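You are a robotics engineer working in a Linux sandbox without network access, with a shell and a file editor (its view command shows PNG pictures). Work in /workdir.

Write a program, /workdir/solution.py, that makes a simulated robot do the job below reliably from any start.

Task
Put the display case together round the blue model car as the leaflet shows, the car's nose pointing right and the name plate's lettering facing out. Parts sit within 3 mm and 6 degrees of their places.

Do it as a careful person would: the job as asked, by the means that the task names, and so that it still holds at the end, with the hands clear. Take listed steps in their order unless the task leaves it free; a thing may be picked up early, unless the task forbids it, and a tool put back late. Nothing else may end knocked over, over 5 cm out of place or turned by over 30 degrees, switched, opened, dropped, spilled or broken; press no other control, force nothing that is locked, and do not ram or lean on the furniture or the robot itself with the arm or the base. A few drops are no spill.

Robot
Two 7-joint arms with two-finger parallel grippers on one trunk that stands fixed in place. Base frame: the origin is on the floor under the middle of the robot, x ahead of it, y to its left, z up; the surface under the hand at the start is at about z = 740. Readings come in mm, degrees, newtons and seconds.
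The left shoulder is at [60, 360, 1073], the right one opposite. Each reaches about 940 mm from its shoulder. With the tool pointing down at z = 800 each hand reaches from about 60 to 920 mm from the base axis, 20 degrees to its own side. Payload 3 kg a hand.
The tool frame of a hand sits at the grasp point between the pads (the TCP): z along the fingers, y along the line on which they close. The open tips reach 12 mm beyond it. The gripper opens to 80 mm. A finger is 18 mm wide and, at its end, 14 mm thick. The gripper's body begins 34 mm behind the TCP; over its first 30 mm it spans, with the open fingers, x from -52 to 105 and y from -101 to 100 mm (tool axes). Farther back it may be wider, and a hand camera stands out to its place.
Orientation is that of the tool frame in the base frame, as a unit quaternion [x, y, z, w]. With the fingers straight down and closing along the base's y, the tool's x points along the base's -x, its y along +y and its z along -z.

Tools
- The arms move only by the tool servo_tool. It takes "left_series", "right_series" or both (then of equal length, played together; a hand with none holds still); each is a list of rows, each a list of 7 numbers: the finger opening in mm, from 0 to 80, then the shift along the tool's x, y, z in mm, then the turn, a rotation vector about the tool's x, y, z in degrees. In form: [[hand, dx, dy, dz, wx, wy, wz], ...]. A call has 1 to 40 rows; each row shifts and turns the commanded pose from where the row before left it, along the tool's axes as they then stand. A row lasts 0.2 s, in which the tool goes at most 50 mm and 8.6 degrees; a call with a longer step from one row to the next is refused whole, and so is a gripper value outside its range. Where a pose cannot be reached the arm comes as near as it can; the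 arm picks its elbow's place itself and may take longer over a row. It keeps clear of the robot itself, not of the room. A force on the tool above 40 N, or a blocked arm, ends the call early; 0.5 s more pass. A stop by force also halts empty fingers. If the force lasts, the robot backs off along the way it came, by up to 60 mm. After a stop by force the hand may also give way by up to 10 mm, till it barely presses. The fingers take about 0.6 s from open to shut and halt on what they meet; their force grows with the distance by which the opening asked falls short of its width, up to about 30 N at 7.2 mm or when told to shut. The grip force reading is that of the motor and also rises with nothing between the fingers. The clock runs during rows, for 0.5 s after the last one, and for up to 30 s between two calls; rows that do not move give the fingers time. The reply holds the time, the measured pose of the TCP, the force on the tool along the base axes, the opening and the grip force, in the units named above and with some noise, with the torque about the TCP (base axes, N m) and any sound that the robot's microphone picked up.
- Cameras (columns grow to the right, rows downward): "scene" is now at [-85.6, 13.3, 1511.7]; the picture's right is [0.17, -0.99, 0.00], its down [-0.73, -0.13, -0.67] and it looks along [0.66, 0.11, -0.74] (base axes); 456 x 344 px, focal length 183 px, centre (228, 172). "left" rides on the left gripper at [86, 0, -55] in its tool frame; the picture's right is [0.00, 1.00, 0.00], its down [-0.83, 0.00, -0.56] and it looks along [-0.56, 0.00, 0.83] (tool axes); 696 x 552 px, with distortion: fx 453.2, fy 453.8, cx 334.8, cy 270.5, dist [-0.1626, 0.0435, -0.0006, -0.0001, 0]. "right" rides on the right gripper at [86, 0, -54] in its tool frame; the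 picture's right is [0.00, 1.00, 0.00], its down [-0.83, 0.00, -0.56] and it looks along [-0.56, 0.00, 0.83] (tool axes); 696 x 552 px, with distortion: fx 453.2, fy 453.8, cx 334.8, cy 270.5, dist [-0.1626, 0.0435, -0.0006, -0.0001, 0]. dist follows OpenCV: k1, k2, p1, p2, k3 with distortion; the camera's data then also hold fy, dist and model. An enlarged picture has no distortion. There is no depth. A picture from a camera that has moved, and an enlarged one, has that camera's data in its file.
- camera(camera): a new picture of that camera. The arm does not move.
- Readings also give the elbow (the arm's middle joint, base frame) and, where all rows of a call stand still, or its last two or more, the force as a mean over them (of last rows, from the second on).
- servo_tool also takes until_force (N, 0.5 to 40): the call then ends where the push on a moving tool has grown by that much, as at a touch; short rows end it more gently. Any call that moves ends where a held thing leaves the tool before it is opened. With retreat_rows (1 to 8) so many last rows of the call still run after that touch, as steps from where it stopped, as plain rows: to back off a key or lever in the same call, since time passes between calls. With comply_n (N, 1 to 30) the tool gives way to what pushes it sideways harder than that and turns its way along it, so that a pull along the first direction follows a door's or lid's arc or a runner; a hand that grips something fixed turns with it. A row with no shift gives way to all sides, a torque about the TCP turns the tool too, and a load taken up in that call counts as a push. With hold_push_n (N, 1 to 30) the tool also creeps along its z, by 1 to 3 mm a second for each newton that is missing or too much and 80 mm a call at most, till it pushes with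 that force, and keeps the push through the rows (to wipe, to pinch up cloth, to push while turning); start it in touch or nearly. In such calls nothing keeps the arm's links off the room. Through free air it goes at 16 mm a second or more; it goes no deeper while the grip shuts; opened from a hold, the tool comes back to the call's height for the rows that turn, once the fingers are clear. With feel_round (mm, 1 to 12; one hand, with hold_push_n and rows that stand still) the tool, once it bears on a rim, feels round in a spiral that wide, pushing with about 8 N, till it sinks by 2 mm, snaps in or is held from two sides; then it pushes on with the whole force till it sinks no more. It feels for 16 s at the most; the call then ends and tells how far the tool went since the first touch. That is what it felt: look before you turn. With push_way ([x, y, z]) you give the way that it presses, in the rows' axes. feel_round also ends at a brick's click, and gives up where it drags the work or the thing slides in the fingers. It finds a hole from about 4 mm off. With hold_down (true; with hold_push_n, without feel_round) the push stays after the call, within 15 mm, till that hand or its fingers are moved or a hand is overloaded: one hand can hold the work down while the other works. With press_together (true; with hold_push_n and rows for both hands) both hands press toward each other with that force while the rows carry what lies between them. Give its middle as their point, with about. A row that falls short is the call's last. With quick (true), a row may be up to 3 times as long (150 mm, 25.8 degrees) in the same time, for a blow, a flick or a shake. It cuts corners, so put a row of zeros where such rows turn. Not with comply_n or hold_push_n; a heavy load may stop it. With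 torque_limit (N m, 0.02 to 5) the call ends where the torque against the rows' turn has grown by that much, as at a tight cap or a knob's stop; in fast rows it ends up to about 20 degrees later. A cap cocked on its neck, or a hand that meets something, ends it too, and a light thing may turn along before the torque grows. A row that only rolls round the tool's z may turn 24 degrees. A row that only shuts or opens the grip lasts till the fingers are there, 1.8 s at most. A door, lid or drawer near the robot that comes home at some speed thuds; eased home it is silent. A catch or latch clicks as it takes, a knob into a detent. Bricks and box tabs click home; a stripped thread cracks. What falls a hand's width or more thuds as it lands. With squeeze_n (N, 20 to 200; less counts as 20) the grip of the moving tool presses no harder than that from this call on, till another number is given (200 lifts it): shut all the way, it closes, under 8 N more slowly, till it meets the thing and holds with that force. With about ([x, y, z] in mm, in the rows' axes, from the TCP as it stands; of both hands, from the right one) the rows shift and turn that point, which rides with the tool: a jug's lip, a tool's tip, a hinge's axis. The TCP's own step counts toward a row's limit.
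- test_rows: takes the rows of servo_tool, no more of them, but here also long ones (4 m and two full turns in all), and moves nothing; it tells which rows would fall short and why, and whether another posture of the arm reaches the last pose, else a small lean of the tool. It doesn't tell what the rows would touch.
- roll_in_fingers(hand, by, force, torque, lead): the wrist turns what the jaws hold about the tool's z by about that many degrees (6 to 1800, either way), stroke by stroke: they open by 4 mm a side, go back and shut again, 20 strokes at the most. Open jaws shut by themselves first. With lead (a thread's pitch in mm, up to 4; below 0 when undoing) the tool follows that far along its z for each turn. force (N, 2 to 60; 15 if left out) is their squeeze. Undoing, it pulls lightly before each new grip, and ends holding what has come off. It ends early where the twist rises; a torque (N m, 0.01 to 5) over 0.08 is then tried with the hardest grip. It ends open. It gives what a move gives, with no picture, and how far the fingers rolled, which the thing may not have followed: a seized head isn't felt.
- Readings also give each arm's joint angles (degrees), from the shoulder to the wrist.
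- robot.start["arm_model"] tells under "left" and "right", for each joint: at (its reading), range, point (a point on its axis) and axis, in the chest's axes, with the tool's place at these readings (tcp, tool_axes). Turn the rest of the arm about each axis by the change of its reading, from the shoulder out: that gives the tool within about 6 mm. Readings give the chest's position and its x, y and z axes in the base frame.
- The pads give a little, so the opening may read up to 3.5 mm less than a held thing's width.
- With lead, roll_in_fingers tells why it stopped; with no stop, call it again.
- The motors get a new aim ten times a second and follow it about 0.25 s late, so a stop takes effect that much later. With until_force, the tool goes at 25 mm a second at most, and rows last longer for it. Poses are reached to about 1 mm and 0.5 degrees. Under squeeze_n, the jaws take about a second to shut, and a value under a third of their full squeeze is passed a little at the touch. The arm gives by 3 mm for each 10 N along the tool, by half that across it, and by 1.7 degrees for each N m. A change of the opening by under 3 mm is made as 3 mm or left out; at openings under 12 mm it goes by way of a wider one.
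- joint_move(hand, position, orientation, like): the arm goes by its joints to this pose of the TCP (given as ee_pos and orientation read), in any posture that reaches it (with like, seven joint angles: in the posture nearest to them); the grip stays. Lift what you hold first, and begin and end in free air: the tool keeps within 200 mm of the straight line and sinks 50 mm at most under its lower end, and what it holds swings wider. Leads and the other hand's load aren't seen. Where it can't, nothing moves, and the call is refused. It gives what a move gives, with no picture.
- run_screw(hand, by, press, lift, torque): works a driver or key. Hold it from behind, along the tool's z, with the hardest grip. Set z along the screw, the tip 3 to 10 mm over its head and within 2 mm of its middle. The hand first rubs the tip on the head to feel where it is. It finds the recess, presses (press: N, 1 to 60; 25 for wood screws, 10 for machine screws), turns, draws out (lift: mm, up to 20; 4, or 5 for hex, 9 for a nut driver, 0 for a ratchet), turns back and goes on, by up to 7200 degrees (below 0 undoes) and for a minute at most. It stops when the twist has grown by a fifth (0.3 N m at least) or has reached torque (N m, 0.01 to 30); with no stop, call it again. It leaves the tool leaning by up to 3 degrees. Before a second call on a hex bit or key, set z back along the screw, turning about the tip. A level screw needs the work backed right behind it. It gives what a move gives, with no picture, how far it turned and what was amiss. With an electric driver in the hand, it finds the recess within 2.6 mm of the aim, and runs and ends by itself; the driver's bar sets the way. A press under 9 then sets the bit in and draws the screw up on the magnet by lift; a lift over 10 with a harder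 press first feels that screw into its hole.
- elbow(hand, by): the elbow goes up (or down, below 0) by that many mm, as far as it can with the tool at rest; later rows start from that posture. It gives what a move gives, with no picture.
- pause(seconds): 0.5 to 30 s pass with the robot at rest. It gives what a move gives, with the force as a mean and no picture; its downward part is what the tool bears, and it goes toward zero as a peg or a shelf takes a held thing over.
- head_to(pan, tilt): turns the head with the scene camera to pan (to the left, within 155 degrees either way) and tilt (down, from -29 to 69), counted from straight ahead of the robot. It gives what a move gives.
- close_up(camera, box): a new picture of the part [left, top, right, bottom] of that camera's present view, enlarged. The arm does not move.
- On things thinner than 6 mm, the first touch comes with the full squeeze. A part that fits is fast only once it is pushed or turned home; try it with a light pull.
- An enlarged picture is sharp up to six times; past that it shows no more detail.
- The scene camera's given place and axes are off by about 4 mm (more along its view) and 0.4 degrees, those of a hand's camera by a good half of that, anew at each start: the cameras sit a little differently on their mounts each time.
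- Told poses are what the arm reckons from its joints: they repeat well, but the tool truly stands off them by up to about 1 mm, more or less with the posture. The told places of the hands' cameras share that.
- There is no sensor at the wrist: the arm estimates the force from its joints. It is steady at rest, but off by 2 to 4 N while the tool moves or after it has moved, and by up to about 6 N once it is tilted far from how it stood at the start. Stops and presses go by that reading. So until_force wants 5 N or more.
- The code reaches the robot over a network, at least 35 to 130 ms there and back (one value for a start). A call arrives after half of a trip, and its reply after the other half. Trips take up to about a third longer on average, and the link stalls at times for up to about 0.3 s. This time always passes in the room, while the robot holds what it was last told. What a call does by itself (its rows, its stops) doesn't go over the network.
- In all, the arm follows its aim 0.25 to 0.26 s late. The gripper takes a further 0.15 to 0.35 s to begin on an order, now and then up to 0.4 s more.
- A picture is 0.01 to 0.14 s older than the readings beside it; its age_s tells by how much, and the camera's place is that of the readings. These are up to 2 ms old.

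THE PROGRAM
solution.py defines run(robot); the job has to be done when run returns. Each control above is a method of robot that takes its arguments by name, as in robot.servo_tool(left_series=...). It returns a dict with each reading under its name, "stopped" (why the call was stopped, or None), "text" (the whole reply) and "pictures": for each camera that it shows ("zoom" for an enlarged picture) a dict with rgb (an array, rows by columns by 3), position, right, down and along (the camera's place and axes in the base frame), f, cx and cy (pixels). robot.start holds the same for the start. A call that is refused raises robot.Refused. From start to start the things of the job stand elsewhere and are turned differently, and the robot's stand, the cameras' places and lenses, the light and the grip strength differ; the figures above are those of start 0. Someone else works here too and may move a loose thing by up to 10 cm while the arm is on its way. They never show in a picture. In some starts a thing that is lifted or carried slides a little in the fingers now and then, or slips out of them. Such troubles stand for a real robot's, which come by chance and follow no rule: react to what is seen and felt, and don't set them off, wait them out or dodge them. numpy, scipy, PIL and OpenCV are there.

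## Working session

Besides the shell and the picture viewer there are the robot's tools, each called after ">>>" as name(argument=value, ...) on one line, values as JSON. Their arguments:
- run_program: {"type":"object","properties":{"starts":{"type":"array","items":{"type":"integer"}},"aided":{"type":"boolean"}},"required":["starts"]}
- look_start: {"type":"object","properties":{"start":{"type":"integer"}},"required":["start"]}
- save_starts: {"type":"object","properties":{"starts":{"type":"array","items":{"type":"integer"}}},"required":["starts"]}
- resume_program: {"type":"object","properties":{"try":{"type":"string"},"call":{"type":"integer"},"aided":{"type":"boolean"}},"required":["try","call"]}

Start 0 reads:
time: 0.0
left_ee_pos: [509.3, 328.5, 1061.4]
left_orientation: [-0.002, 1.0, 0.0, 0.001]
left_ft_force: [-0.1, 0.0, 0.0]
left_torque: [0.0, -0.01, -0.01]
left_width: 79.9
left_gripper_force: 0.0
left_joint angles: [-0.4, -16.0, 4.3, 137.7, 1.4, 58.3, 3.1]
left_elbow: [52.0, 354.1, 1399.1]
right_ee_pos: [505.0, -104.0, 1062.9]
right_orientation: [-0.001, 1.0, 0.0, 0.0]
right_ft_force: [0.0, 0.0, 0.0]
right_torque: [-0.02, 0.0, 0.0]
right_width: 79.9
right_gripper_force: 0.0
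right_joint angles: [24.7, -5.3, 5.1, 126.0, 0.5, 59.3, 29.4]
right_elbow: [105.1, -330.9, 1395.1]
chest position: [-0.1, 0.1, 1073.0]
chest axes: [[1.0, 0.0004, 0.0], [-0.0004, 1.0, 0.0], [0.0, 0.0, 1.0]]
head pan, tilt: [9.6, 48.1]
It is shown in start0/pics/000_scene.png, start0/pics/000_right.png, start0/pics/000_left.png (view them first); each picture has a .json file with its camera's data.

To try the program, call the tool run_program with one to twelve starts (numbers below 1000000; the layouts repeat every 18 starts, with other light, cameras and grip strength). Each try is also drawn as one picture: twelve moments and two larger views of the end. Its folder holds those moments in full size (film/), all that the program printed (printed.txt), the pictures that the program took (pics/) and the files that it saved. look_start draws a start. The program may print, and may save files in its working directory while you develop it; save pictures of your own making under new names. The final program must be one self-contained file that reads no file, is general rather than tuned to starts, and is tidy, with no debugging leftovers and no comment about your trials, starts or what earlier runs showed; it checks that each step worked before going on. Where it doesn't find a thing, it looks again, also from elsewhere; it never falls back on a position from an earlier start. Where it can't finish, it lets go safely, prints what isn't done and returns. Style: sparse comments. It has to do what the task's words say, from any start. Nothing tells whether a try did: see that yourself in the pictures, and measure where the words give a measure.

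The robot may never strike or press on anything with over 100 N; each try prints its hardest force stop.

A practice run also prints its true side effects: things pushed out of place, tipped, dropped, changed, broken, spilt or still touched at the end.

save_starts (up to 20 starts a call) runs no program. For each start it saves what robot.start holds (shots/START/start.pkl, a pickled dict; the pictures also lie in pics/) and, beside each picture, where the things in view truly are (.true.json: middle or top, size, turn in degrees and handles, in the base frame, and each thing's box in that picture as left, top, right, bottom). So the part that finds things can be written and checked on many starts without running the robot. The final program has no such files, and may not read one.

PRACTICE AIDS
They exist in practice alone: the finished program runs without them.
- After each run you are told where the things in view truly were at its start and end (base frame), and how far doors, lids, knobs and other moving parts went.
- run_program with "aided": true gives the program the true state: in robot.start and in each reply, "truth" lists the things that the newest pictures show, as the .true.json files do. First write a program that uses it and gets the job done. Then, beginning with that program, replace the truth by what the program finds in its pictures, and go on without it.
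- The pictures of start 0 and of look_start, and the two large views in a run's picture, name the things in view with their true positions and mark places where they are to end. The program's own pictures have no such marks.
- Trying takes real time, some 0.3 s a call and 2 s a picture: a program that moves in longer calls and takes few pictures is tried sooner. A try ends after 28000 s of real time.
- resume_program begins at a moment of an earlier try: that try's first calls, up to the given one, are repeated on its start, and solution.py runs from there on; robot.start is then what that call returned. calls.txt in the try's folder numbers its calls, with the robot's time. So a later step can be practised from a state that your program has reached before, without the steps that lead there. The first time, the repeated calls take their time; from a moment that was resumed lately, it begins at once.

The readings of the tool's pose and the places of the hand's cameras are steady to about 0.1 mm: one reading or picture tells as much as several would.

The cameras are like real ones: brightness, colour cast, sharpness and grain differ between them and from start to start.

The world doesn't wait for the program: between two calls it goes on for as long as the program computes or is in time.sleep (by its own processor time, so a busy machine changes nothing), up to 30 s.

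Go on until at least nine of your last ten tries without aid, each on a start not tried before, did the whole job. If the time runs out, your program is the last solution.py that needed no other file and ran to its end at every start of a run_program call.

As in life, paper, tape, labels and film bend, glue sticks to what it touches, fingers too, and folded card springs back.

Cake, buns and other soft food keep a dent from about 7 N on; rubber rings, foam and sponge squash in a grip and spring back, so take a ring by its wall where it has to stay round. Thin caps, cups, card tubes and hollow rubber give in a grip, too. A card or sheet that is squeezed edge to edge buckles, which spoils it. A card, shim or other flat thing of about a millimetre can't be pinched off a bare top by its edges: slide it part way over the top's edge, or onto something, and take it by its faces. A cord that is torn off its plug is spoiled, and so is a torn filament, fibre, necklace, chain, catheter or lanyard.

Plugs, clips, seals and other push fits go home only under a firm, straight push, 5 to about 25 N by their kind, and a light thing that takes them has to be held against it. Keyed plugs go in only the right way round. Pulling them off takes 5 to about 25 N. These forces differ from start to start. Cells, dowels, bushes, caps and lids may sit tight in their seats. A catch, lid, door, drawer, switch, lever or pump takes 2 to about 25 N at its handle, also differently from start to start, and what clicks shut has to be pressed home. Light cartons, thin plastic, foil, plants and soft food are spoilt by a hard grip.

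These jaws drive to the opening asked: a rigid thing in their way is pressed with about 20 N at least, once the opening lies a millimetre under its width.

```bash
cd /workdir; ls -laR . | head -50; for f in start0/pics/*.json; do echo $f; cat $f; echo; done; nproc; python3 -c "import cv2, scipy, numpy, sys; print(cv2.__version__, scipy.__version__, numpy.__version__, sys.version)"
```

```text
.:
total 16
drwxr-xr-x  4 agent agent 4096 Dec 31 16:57 .
drwxr-xr-x 22 root  root  4096 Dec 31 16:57 ..
drwxr-xr-x  2 agent agent 4096 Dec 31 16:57 pics
drwxr-xr-x  3 agent agent 4096 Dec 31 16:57 start0

./pics:
total 8
drwxr-xr-x 2 agent agent 4096 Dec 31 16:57 .
drwxr-xr-x 4 agent agent 4096 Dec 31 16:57 ..

./start0:
total 12
drwxr-xr-x 3 agent agent 4096 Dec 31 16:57 .
drwxr-xr-x 4 agent agent 4096 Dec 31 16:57 ..
drwxr-xr-x 2 agent agent 4096 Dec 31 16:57 pics

./start0/pics:
total 1240
drwxr-xr-x 2 agent agent   4096 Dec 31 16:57 .
drwxr-xr-x 3 agent agent   4096 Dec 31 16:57 ..
-rw-r--r-- 1 agent agent    274 Jan  1  1970 000_left.json
-rw-r--r-- 1 agent agent 511392 Jan  1  1970 000_left.png
-rw-r--r-- 1 agent agent    275 Jan  1  1970 000_right.json
-rw-r--r-- 1 agent agent 522062 Jan  1  1970 000_right.png
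-rw-r--r-- 1 agent agent    194 Jan  1  1970 000_scene.json
-rw-r--r-- 1 agent agent 209976 Jan  1  1970 000_scene.png
start0/pics/000_left.json
{"position": [422.9, 328.5, 1115.4], "right": [-0.0025, 1.0, -0.0002], "down": [0.8264, 0.0021, 0.5632], "along": [0.5632, 0.0012, -0.8263], "f": 453.2, "cx": 334.8, "cy": 270.5, "fy": 453.8, "dist": [-0.1626, 0.0435, -0.0006, -0.0001, 0], "model": "radial", "age_s": 0.039}
start0/pics/000_right.json
{"position": [418.8, -102.8, 1118.9], "right": [0.0002, 1.0, -0.0005], "down": [0.8269, 0.0001, 0.5624], "along": [0.5624, -0.0005, -0.8269], "f": 453.2, "cx": 334.8, "cy": 270.5, "fy": 453.8, "dist": [-0.1626, 0.0435, -0.0006, -0.0001, 0], "model": "radial", "age_s": 0.018}
start0/pics/000_scene.json
{"position": [-85.6, 13.3, 1511.7], "right": [0.168, -0.9858, 0.0], "down": [-0.7341, -0.1251, -0.6674], "along": [0.6579, 0.1121, -0.7447], "f": 183.2, "cx": 228.0, "cy": 172.0, "age_s": 0.031}
2
4.12.0 1.16.1 2.3.5 3.13.15 (main, Aug  5 2026, 12:25:43) [GCC 15.3.0]
```

View /workdir/start0/pics/000_scene.png

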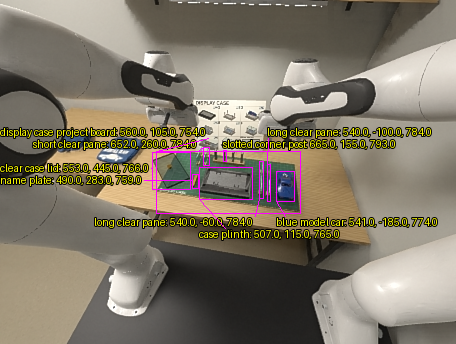

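View /workdir/start0/pics/000_right.png

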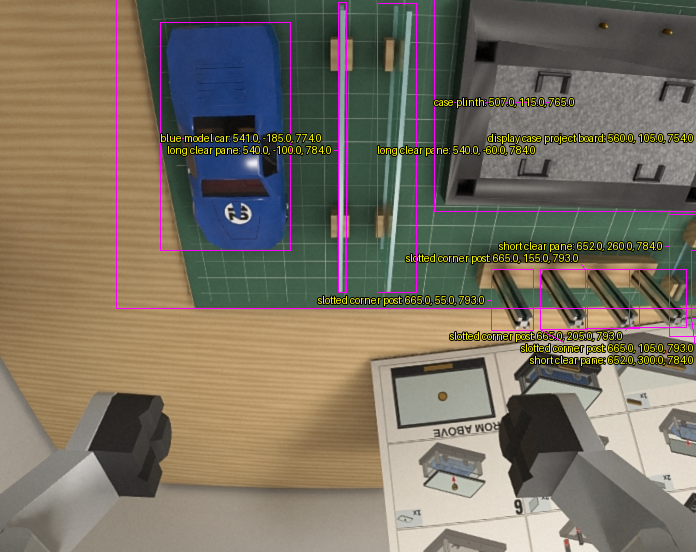

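View /workdir/start0/pics/000_left.png

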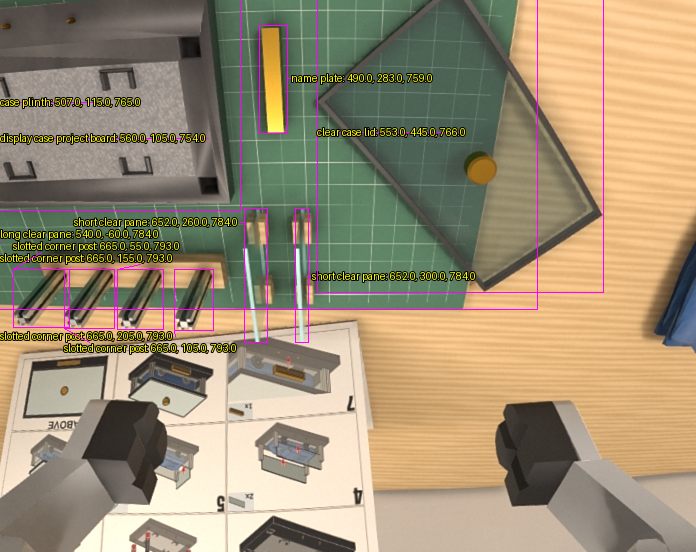

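>>> save_starts(starts=[0,1,2,3,4,5,6,7,8,9,10,11,12,13,14,15,16,17])

```text
shots/0: start.pkl, pics/000_scene.true.json, pics/000_right.true.json, pics/000_left.true.json
shots/1: start.pkl, pics/000_scene.true.json, pics/000_right.true.json, pics/000_left.true.json
shots/2: start.pkl, pics/000_scene.true.json, pics/000_right.true.json, pics/000_left.true.json
shots/3: start.pkl, pics/000_scene.true.json, pics/000_right.true.json, pics/000_left.true.json
shots/4: start.pkl, pics/000_scene.true.json, pics/000_right.true.json, pics/000_left.true.json
shots/5: start.pkl, pics/000_scene.true.json, pics/000_right.true.json, pics/000_left.true.json
shots/6: start.pkl, pics/000_scene.true.json, pics/000_right.true.json, pics/000_left.true.json
shots/7: start.pkl, pics/000_scene.true.json, pics/000_right.true.json, pics/000_left.true.json
shots/8: start.pkl, pics/000_scene.true.json, pics/000_right.true.json, pics/000_left.true.json
shots/9: start.pkl, pics/000_scene.true.json, pics/000_right.true.json, pics/000_left.true.json
shots/10: start.pkl, pics/000_scene.true.json, pics/000_right.true.json, pics/000_left.true.json
shots/11: start.pkl, pics/000_scene.true.json, pics/000_right.true.json, pics/000_left.true.json
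shots/12: start.pkl, pics/000_scene.true.json, pics/000_right.true.json, pics/000_left.true.json
shots/13: start.pkl, pics/000_scene.true.json, pics/000_right.true.json, pics/000_left.true.json
shots/14: start.pkl, pics/000_scene.true.json, pics/000_right.true.json, pics/000_left.true.json
shots/15: start.pkl, pics/000_scene.true.json, pics/000_right.true.json, pics/000_left.true.json
shots/16: start.pkl, pics/000_scene.true.json, pics/000_right.true.json, pics/000_left.true.json
shots/17: start.pkl, pics/000_scene.true.json, pics/000_right.true.json, pics/000_left.true.json
```

>>> look_start(start=1)

```text
time: 0.0
left_ee_pos: [474.6, 322.6, 996.0]
left_orientation: [0.001, 1.0, 0.001, -0.001]
left_ft_force: [0.0, -0.1, 0.1]
left_torque: [0.01, 0.0, 0.0]
left_width: 79.9
left_gripper_force: 0.0
left_joint angles: [0.9, -16.7, 4.3, 148.7, 1.6, 48.0, 3.8]
left_elbow: [48.0, 354.0, 1399.1]
right_ee_pos: [406.1, -60.1, 1061.0]
right_orientation: [0.0, 1.0, 0.0, 0.0]
right_ft_force: [-0.1, 0.1, -0.1]
right_torque: [0.0, 0.0, -0.01]
right_width: 79.9
right_gripper_force: 0.0
right_joint angles: [31.0, -14.8, 9.5, 136.3, 2.9, 58.4, 38.7]
right_elbow: [51.1, -349.0, 1399.3]
chest position: [-0.1, -0.0, 1073.0]
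chest axes: [[1.0, 0.0, 0.0], [0.0, 1.0, 0.0], [0.0, 0.0, 1.0]]
head pan, tilt: [11.2, 51.4]
pictures: runs/002_start1/pics/000_scene.png, runs/002_start1/pics/000_right.png, runs/002_start1/pics/000_left.png
```

```bash
cd /workdir; ls shots/0 shots/0/pics; cat shots/0/pics/000_scene.true.json; echo; python3 -c "
import pickle
s=pickle.load(open('shots/0/start.pkl','rb'))
for k,v in s.items():
    if k=='pictures':
        for kk,vv in v.items(): print(kk,{a:(b.shape if a=='rgb' else b) for a,b in vv.items()})
    else: print(k,v)
"
```

```text
shots/0:
pics
start.pkl

shots/0/pics:
000_left.json
000_left.png
000_left.true.json
000_right.json
000_right.png
000_right.true.json
000_scene.json
000_scene.png
000_scene.true.json
{"time_s": 0.0, "things": [{"name": "slotted corner post", "centre": [665.0, 205.0, 793.0], "size": [14.0, 14.0, 87.0], "yaw": -90.0, "tilt": 0, "foot_top_z": [750.0, 837.0]}, {"name": "slotted corner post", "centre": [665.0, 155.0, 793.0], "size": [14.0, 14.0, 87.0], "yaw": -90.0, "tilt": 0, "foot_top_z": [750.0, 837.0], "box": [223, 150, 226, 161]}, {"name": "slotted corner post", "centre": [665.0, 105.0, 793.0], "size": [14.0, 14.0, 87.0], "yaw": -90.0, "tilt": 0, "foot_top_z": [750.0, 837.0]}, {"name": "slotted corner post", "centre": [665.0, 55.0, 793.0], "size": [14.0, 14.0, 87.0], "yaw": -90.0, "tilt": 0, "foot_top_z": [750.0, 837.0]}, {"name": "blue model car", "centre": [541.0, -185.0, 774.0], "size": [187.0, 82.0, 48.0], "yaw": 0.0, "tilt": 0, "foot_top_z": [750.0, 798.0], "box": [276, 171, 294, 201]}, {"name": "long clear pane", "centre": [540.0, -60.0, 784.0], "size": [213.0, 3.0, 68.0], "yaw": 0.0, "tilt": 0, "foot_top_z": [750.0, 818.0], "box": [259, 161, 263, 199]}, {"name": "long clear pane", "centre": [540.0, -100.0, 784.0], "size":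 [213.0, 3.0, 68.0], "yaw": 0.0, "tilt": 0, "foot_top_z": [750.0, 818.0], "box": [267, 163, 270, 201]}, {"name": "short clear pane", "centre": [652.0, 300.0, 784.0], "size": [101.0, 3.0, 68.0], "yaw": 0.0, "tilt": 0, "foot_top_z": [750.0, 818.0], "box": [196, 147, 202, 167]}, {"name": "short clear pane", "centre": [652.0, 260.0, 784.0], "size": [101.0, 3.0, 68.0], "yaw": 0.0, "tilt": 0, "foot_top_z": [750.0, 818.0], "box": [203, 147, 209, 165]}, {"name": "clear case lid", "centre": [553.0, 445.0, 766.0], "size": [243.0, 131.0, 33.0], "yaw": -138.0, "tilt": 0, "foot_top_z": [750.0, 783.0], "box": [152, 152, 190, 189]}, {"name": "name plate", "centre": [490.0, 283.0, 759.0], "size": [76.0, 12.0, 18.0], "yaw": 0.0, "tilt": 0, "foot_top_z": [750.0, 768.0], "box": [192, 174, 198, 188]}, {"name": "case plinth", "centre": [507.0, 115.0, 765.0], "size": [252.0, 160.0, 30.0], "yaw": -90.0, "tilt": 0, "foot_top_z": [750.0, 780.0], "box": [199, 167, 252, 199]}, {"name": "display case project board", "centre": [560.0, 105.0, 754.0], "size": [720.0, 320.0, 28.0], "yaw": -90.0, "tilt": 0, "foot_top_z": [740.0, 768.0], "box": [156, 151, 300, 213]}]}
stopped None
text time: 0.0
left_ee_pos: [509.3, 328.5, 1061.4]
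left_orientation: [-0.002, 1.0, 0.0, 0.001]
left_ft_force: [-0.1, 0.0, 0.0]
left_torque: [0.0, -0.01, -0.01]
left_width: 79.9
left_gripper_force: 0.0
left_joint angles: [-0.4, -16.0, 4.3, 137.7, 1.4, 58.3, 3.1]
left_elbow: [52.0, 354.1, 1399.1]
right_ee_pos: [505.0, -104.0, 1062.9]
right_orientation: [-0.001, 1.0, 0.0, 0.0]
right_ft_force: [0.0, 0.0, 0.0]
right_torque: [-0.02, 0.0, 0.0]
right_width: 79.9
right_gripper_force: 0.0
right_joint angles: [24.7, -5.3, 5.1, 126.0, 0.5, 59.3, 29.4]
right_elbow: [105.1, -330.9, 1395.1]
chest position: [-0.1, 0.1, 1073.0]
chest axes: [[1.0, 0.0004, 0.0], [-0.0004, 1.0, 0.0], [0.0, 0.0, 1.0]]
head pan, tilt: [9.6, 48.1]
time 0.0
left_ee_pos [509.3, 328.5, 1061.4]
left_orientation [-0.002, 1.0, 0.0, 0.001]
left_ft_force [-0.1, 0.0, 0.0]
left_torque [0.0, -0.01, -0.01]
left_width 79.9
left_gripper_force 0.0
left_joint angles [-0.4, -16.0, 4.3, 137.7, 1.4, 58.3, 3.1]
left_elbow [52.0, 354.1, 1399.1]
right_ee_pos [505.0, -104.0, 1062.9]
right_orientation [-0.001, 1.0, 0.0, 0.0]
right_ft_force [0.0, 0.0, 0.0]
right_torque [-0.02, 0.0, 0.0]
right_width 79.9
right_gripper_force 0.0
right_joint angles [24.7, -5.3, 5.1, 126.0, 0.5, 59.3, 29.4]
right_elbow [105.1, -330.9, 1395.1]
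chest position [-0.1, 0.1, 1073.0]
chest axes [[1.0, 0.0004, 0.0], [-0.0004, 1.0, 0.0], [0.0, 0.0, 1.0]]
head pan, tilt [9.6, 48.1]
scene {'position': array([ -85.6,   13.3, 1511.7]), 'right': array([ 0.168 , -0.9858,  0.    ]), 'down': array([-0.7341, -0.1251, -0.6674]), 'along': array([ 0.6579,  0.1121, -0.7447]), 'f': 183.2, 'cx': 228.0, 'cy': 172.0, 'age_s': 0.031, 'rgb': (344, 456, 3)}
right {'position': array([ 418.8, -102.8, 1118.9]), 'right': array([ 2.e-04,  1.e+00, -5.e-04]), 'down': array([8.269e-01, 1.000e-04, 5.624e-01]), 'along': array([ 5.624e-01, -5.000e-04, -8.269e-01]), 'f': 453.2, 'cx': 334.8, 'cy': 270.5, 'fy': 453.8, 'dist': array([-1.626e-01,  4.350e-02, -6.000e-04, -1.000e-04,  0.000e+00]), 'model': 'radial', 'age_s': 0.018, 'rgb': (552, 696, 3)}
left {'position': array([ 422.9,  328.5, 1115.4]), 'right': array([-2.5e-03,  1.0e+00, -2.0e-04]), 'down': array([0.8264, 0.0021, 0.5632]), 'along': array([ 0.5632,  0.0012, -0.8263]), 'f': 453.2, 'cx': 334.8, 'cy': 270.5, 'fy': 453.8, 'dist': array([-1.626e-01,  4.350e-02, -6.000e-04, -1.000e-04,  0.000e+00]), 'model': 'radial', 'age_s': 0.039, 'rgb': (552, 696, 3)}
arm_model {'left': {'at': [-0.41, -16.05, 4.25, 137.67, 1.37, 58.28, 3.15], 'range': [[-164.0, 164.0], [-99.0, 99.0], [-164.0, 164.0], [6.0, 174.0], [-164.0, 164.0], [-33.0, 179.0], [-209.0, 119.0]], 'point': [[60.0, 360.0, 0.0], [60.0, 360.0, 0.0], [-27.4, 359.4, 303.7], [51.7, 353.8, 326.4], [421.3, 332.8, 195.1], [421.3, 332.8, 195.1], [509.3, 328.3, 88.2]], 'axis': [[0.0, 0.0, -1.0], [-0.0072, 1.0, 0.0], [0.2765, 0.002, -0.961], [0.064, 0.9977, 0.0205], [-0.8501, 0.0438, 0.5249], [0.0515, 0.9987, 0.0001], [-0.001, -0.0001, 1.0]], 'slides': [False, False, False, False, False, False, False], 'tcp': [509.4, 328.3, -11.8], 'tool_axes': [[-1.0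, -0.0034, -0.001], [-0.0034, 1.0, 0.0001], [0.001, 0.0001, -1.0]]}, 'right': {'at': [24.67, -5.31, 5.12, 126.0, 0.52, 59.29, 29.45], 'range': [[-164.0, 164.0], [-99.0, 99.0], [-164.0, 164.0], [6.0, 174.0], [-164.0, 164.0], [-33.0, 179.0], [-209.0, 119.0]], 'point': [[60.0, -360.0, 0.0], [60.0, -360.0, 0.0], [33.4, -372.2, 314.6], [104.7, -331.4, 322.3], [428.4, -147.4, 197.1], [428.4, -147.4, 197.1], [505.0, -104.1, 90.1]], 'axis': [[0.0, 0.0, 1.0], [-0.4174, 0.9087, 0.0], [-0.0841, -0.0386, 0.9957], [-0.4965, 0.868, -0.0083], [0.7484, 0.4232, -0.5107], [-0.4924, 0.8704, -0.0004], [0.0003, -0.0003, -1.0]], 'slides': [False, False, False, False, False, False, False], 'tcp': [505.0, -104.2, -9.9], 'tool_axes': [[-1.0, -0.0009, -0.0003], [-0.0009, 1.0, -0.0003], [0.0003, -0.0003, -1.0]]}}
```

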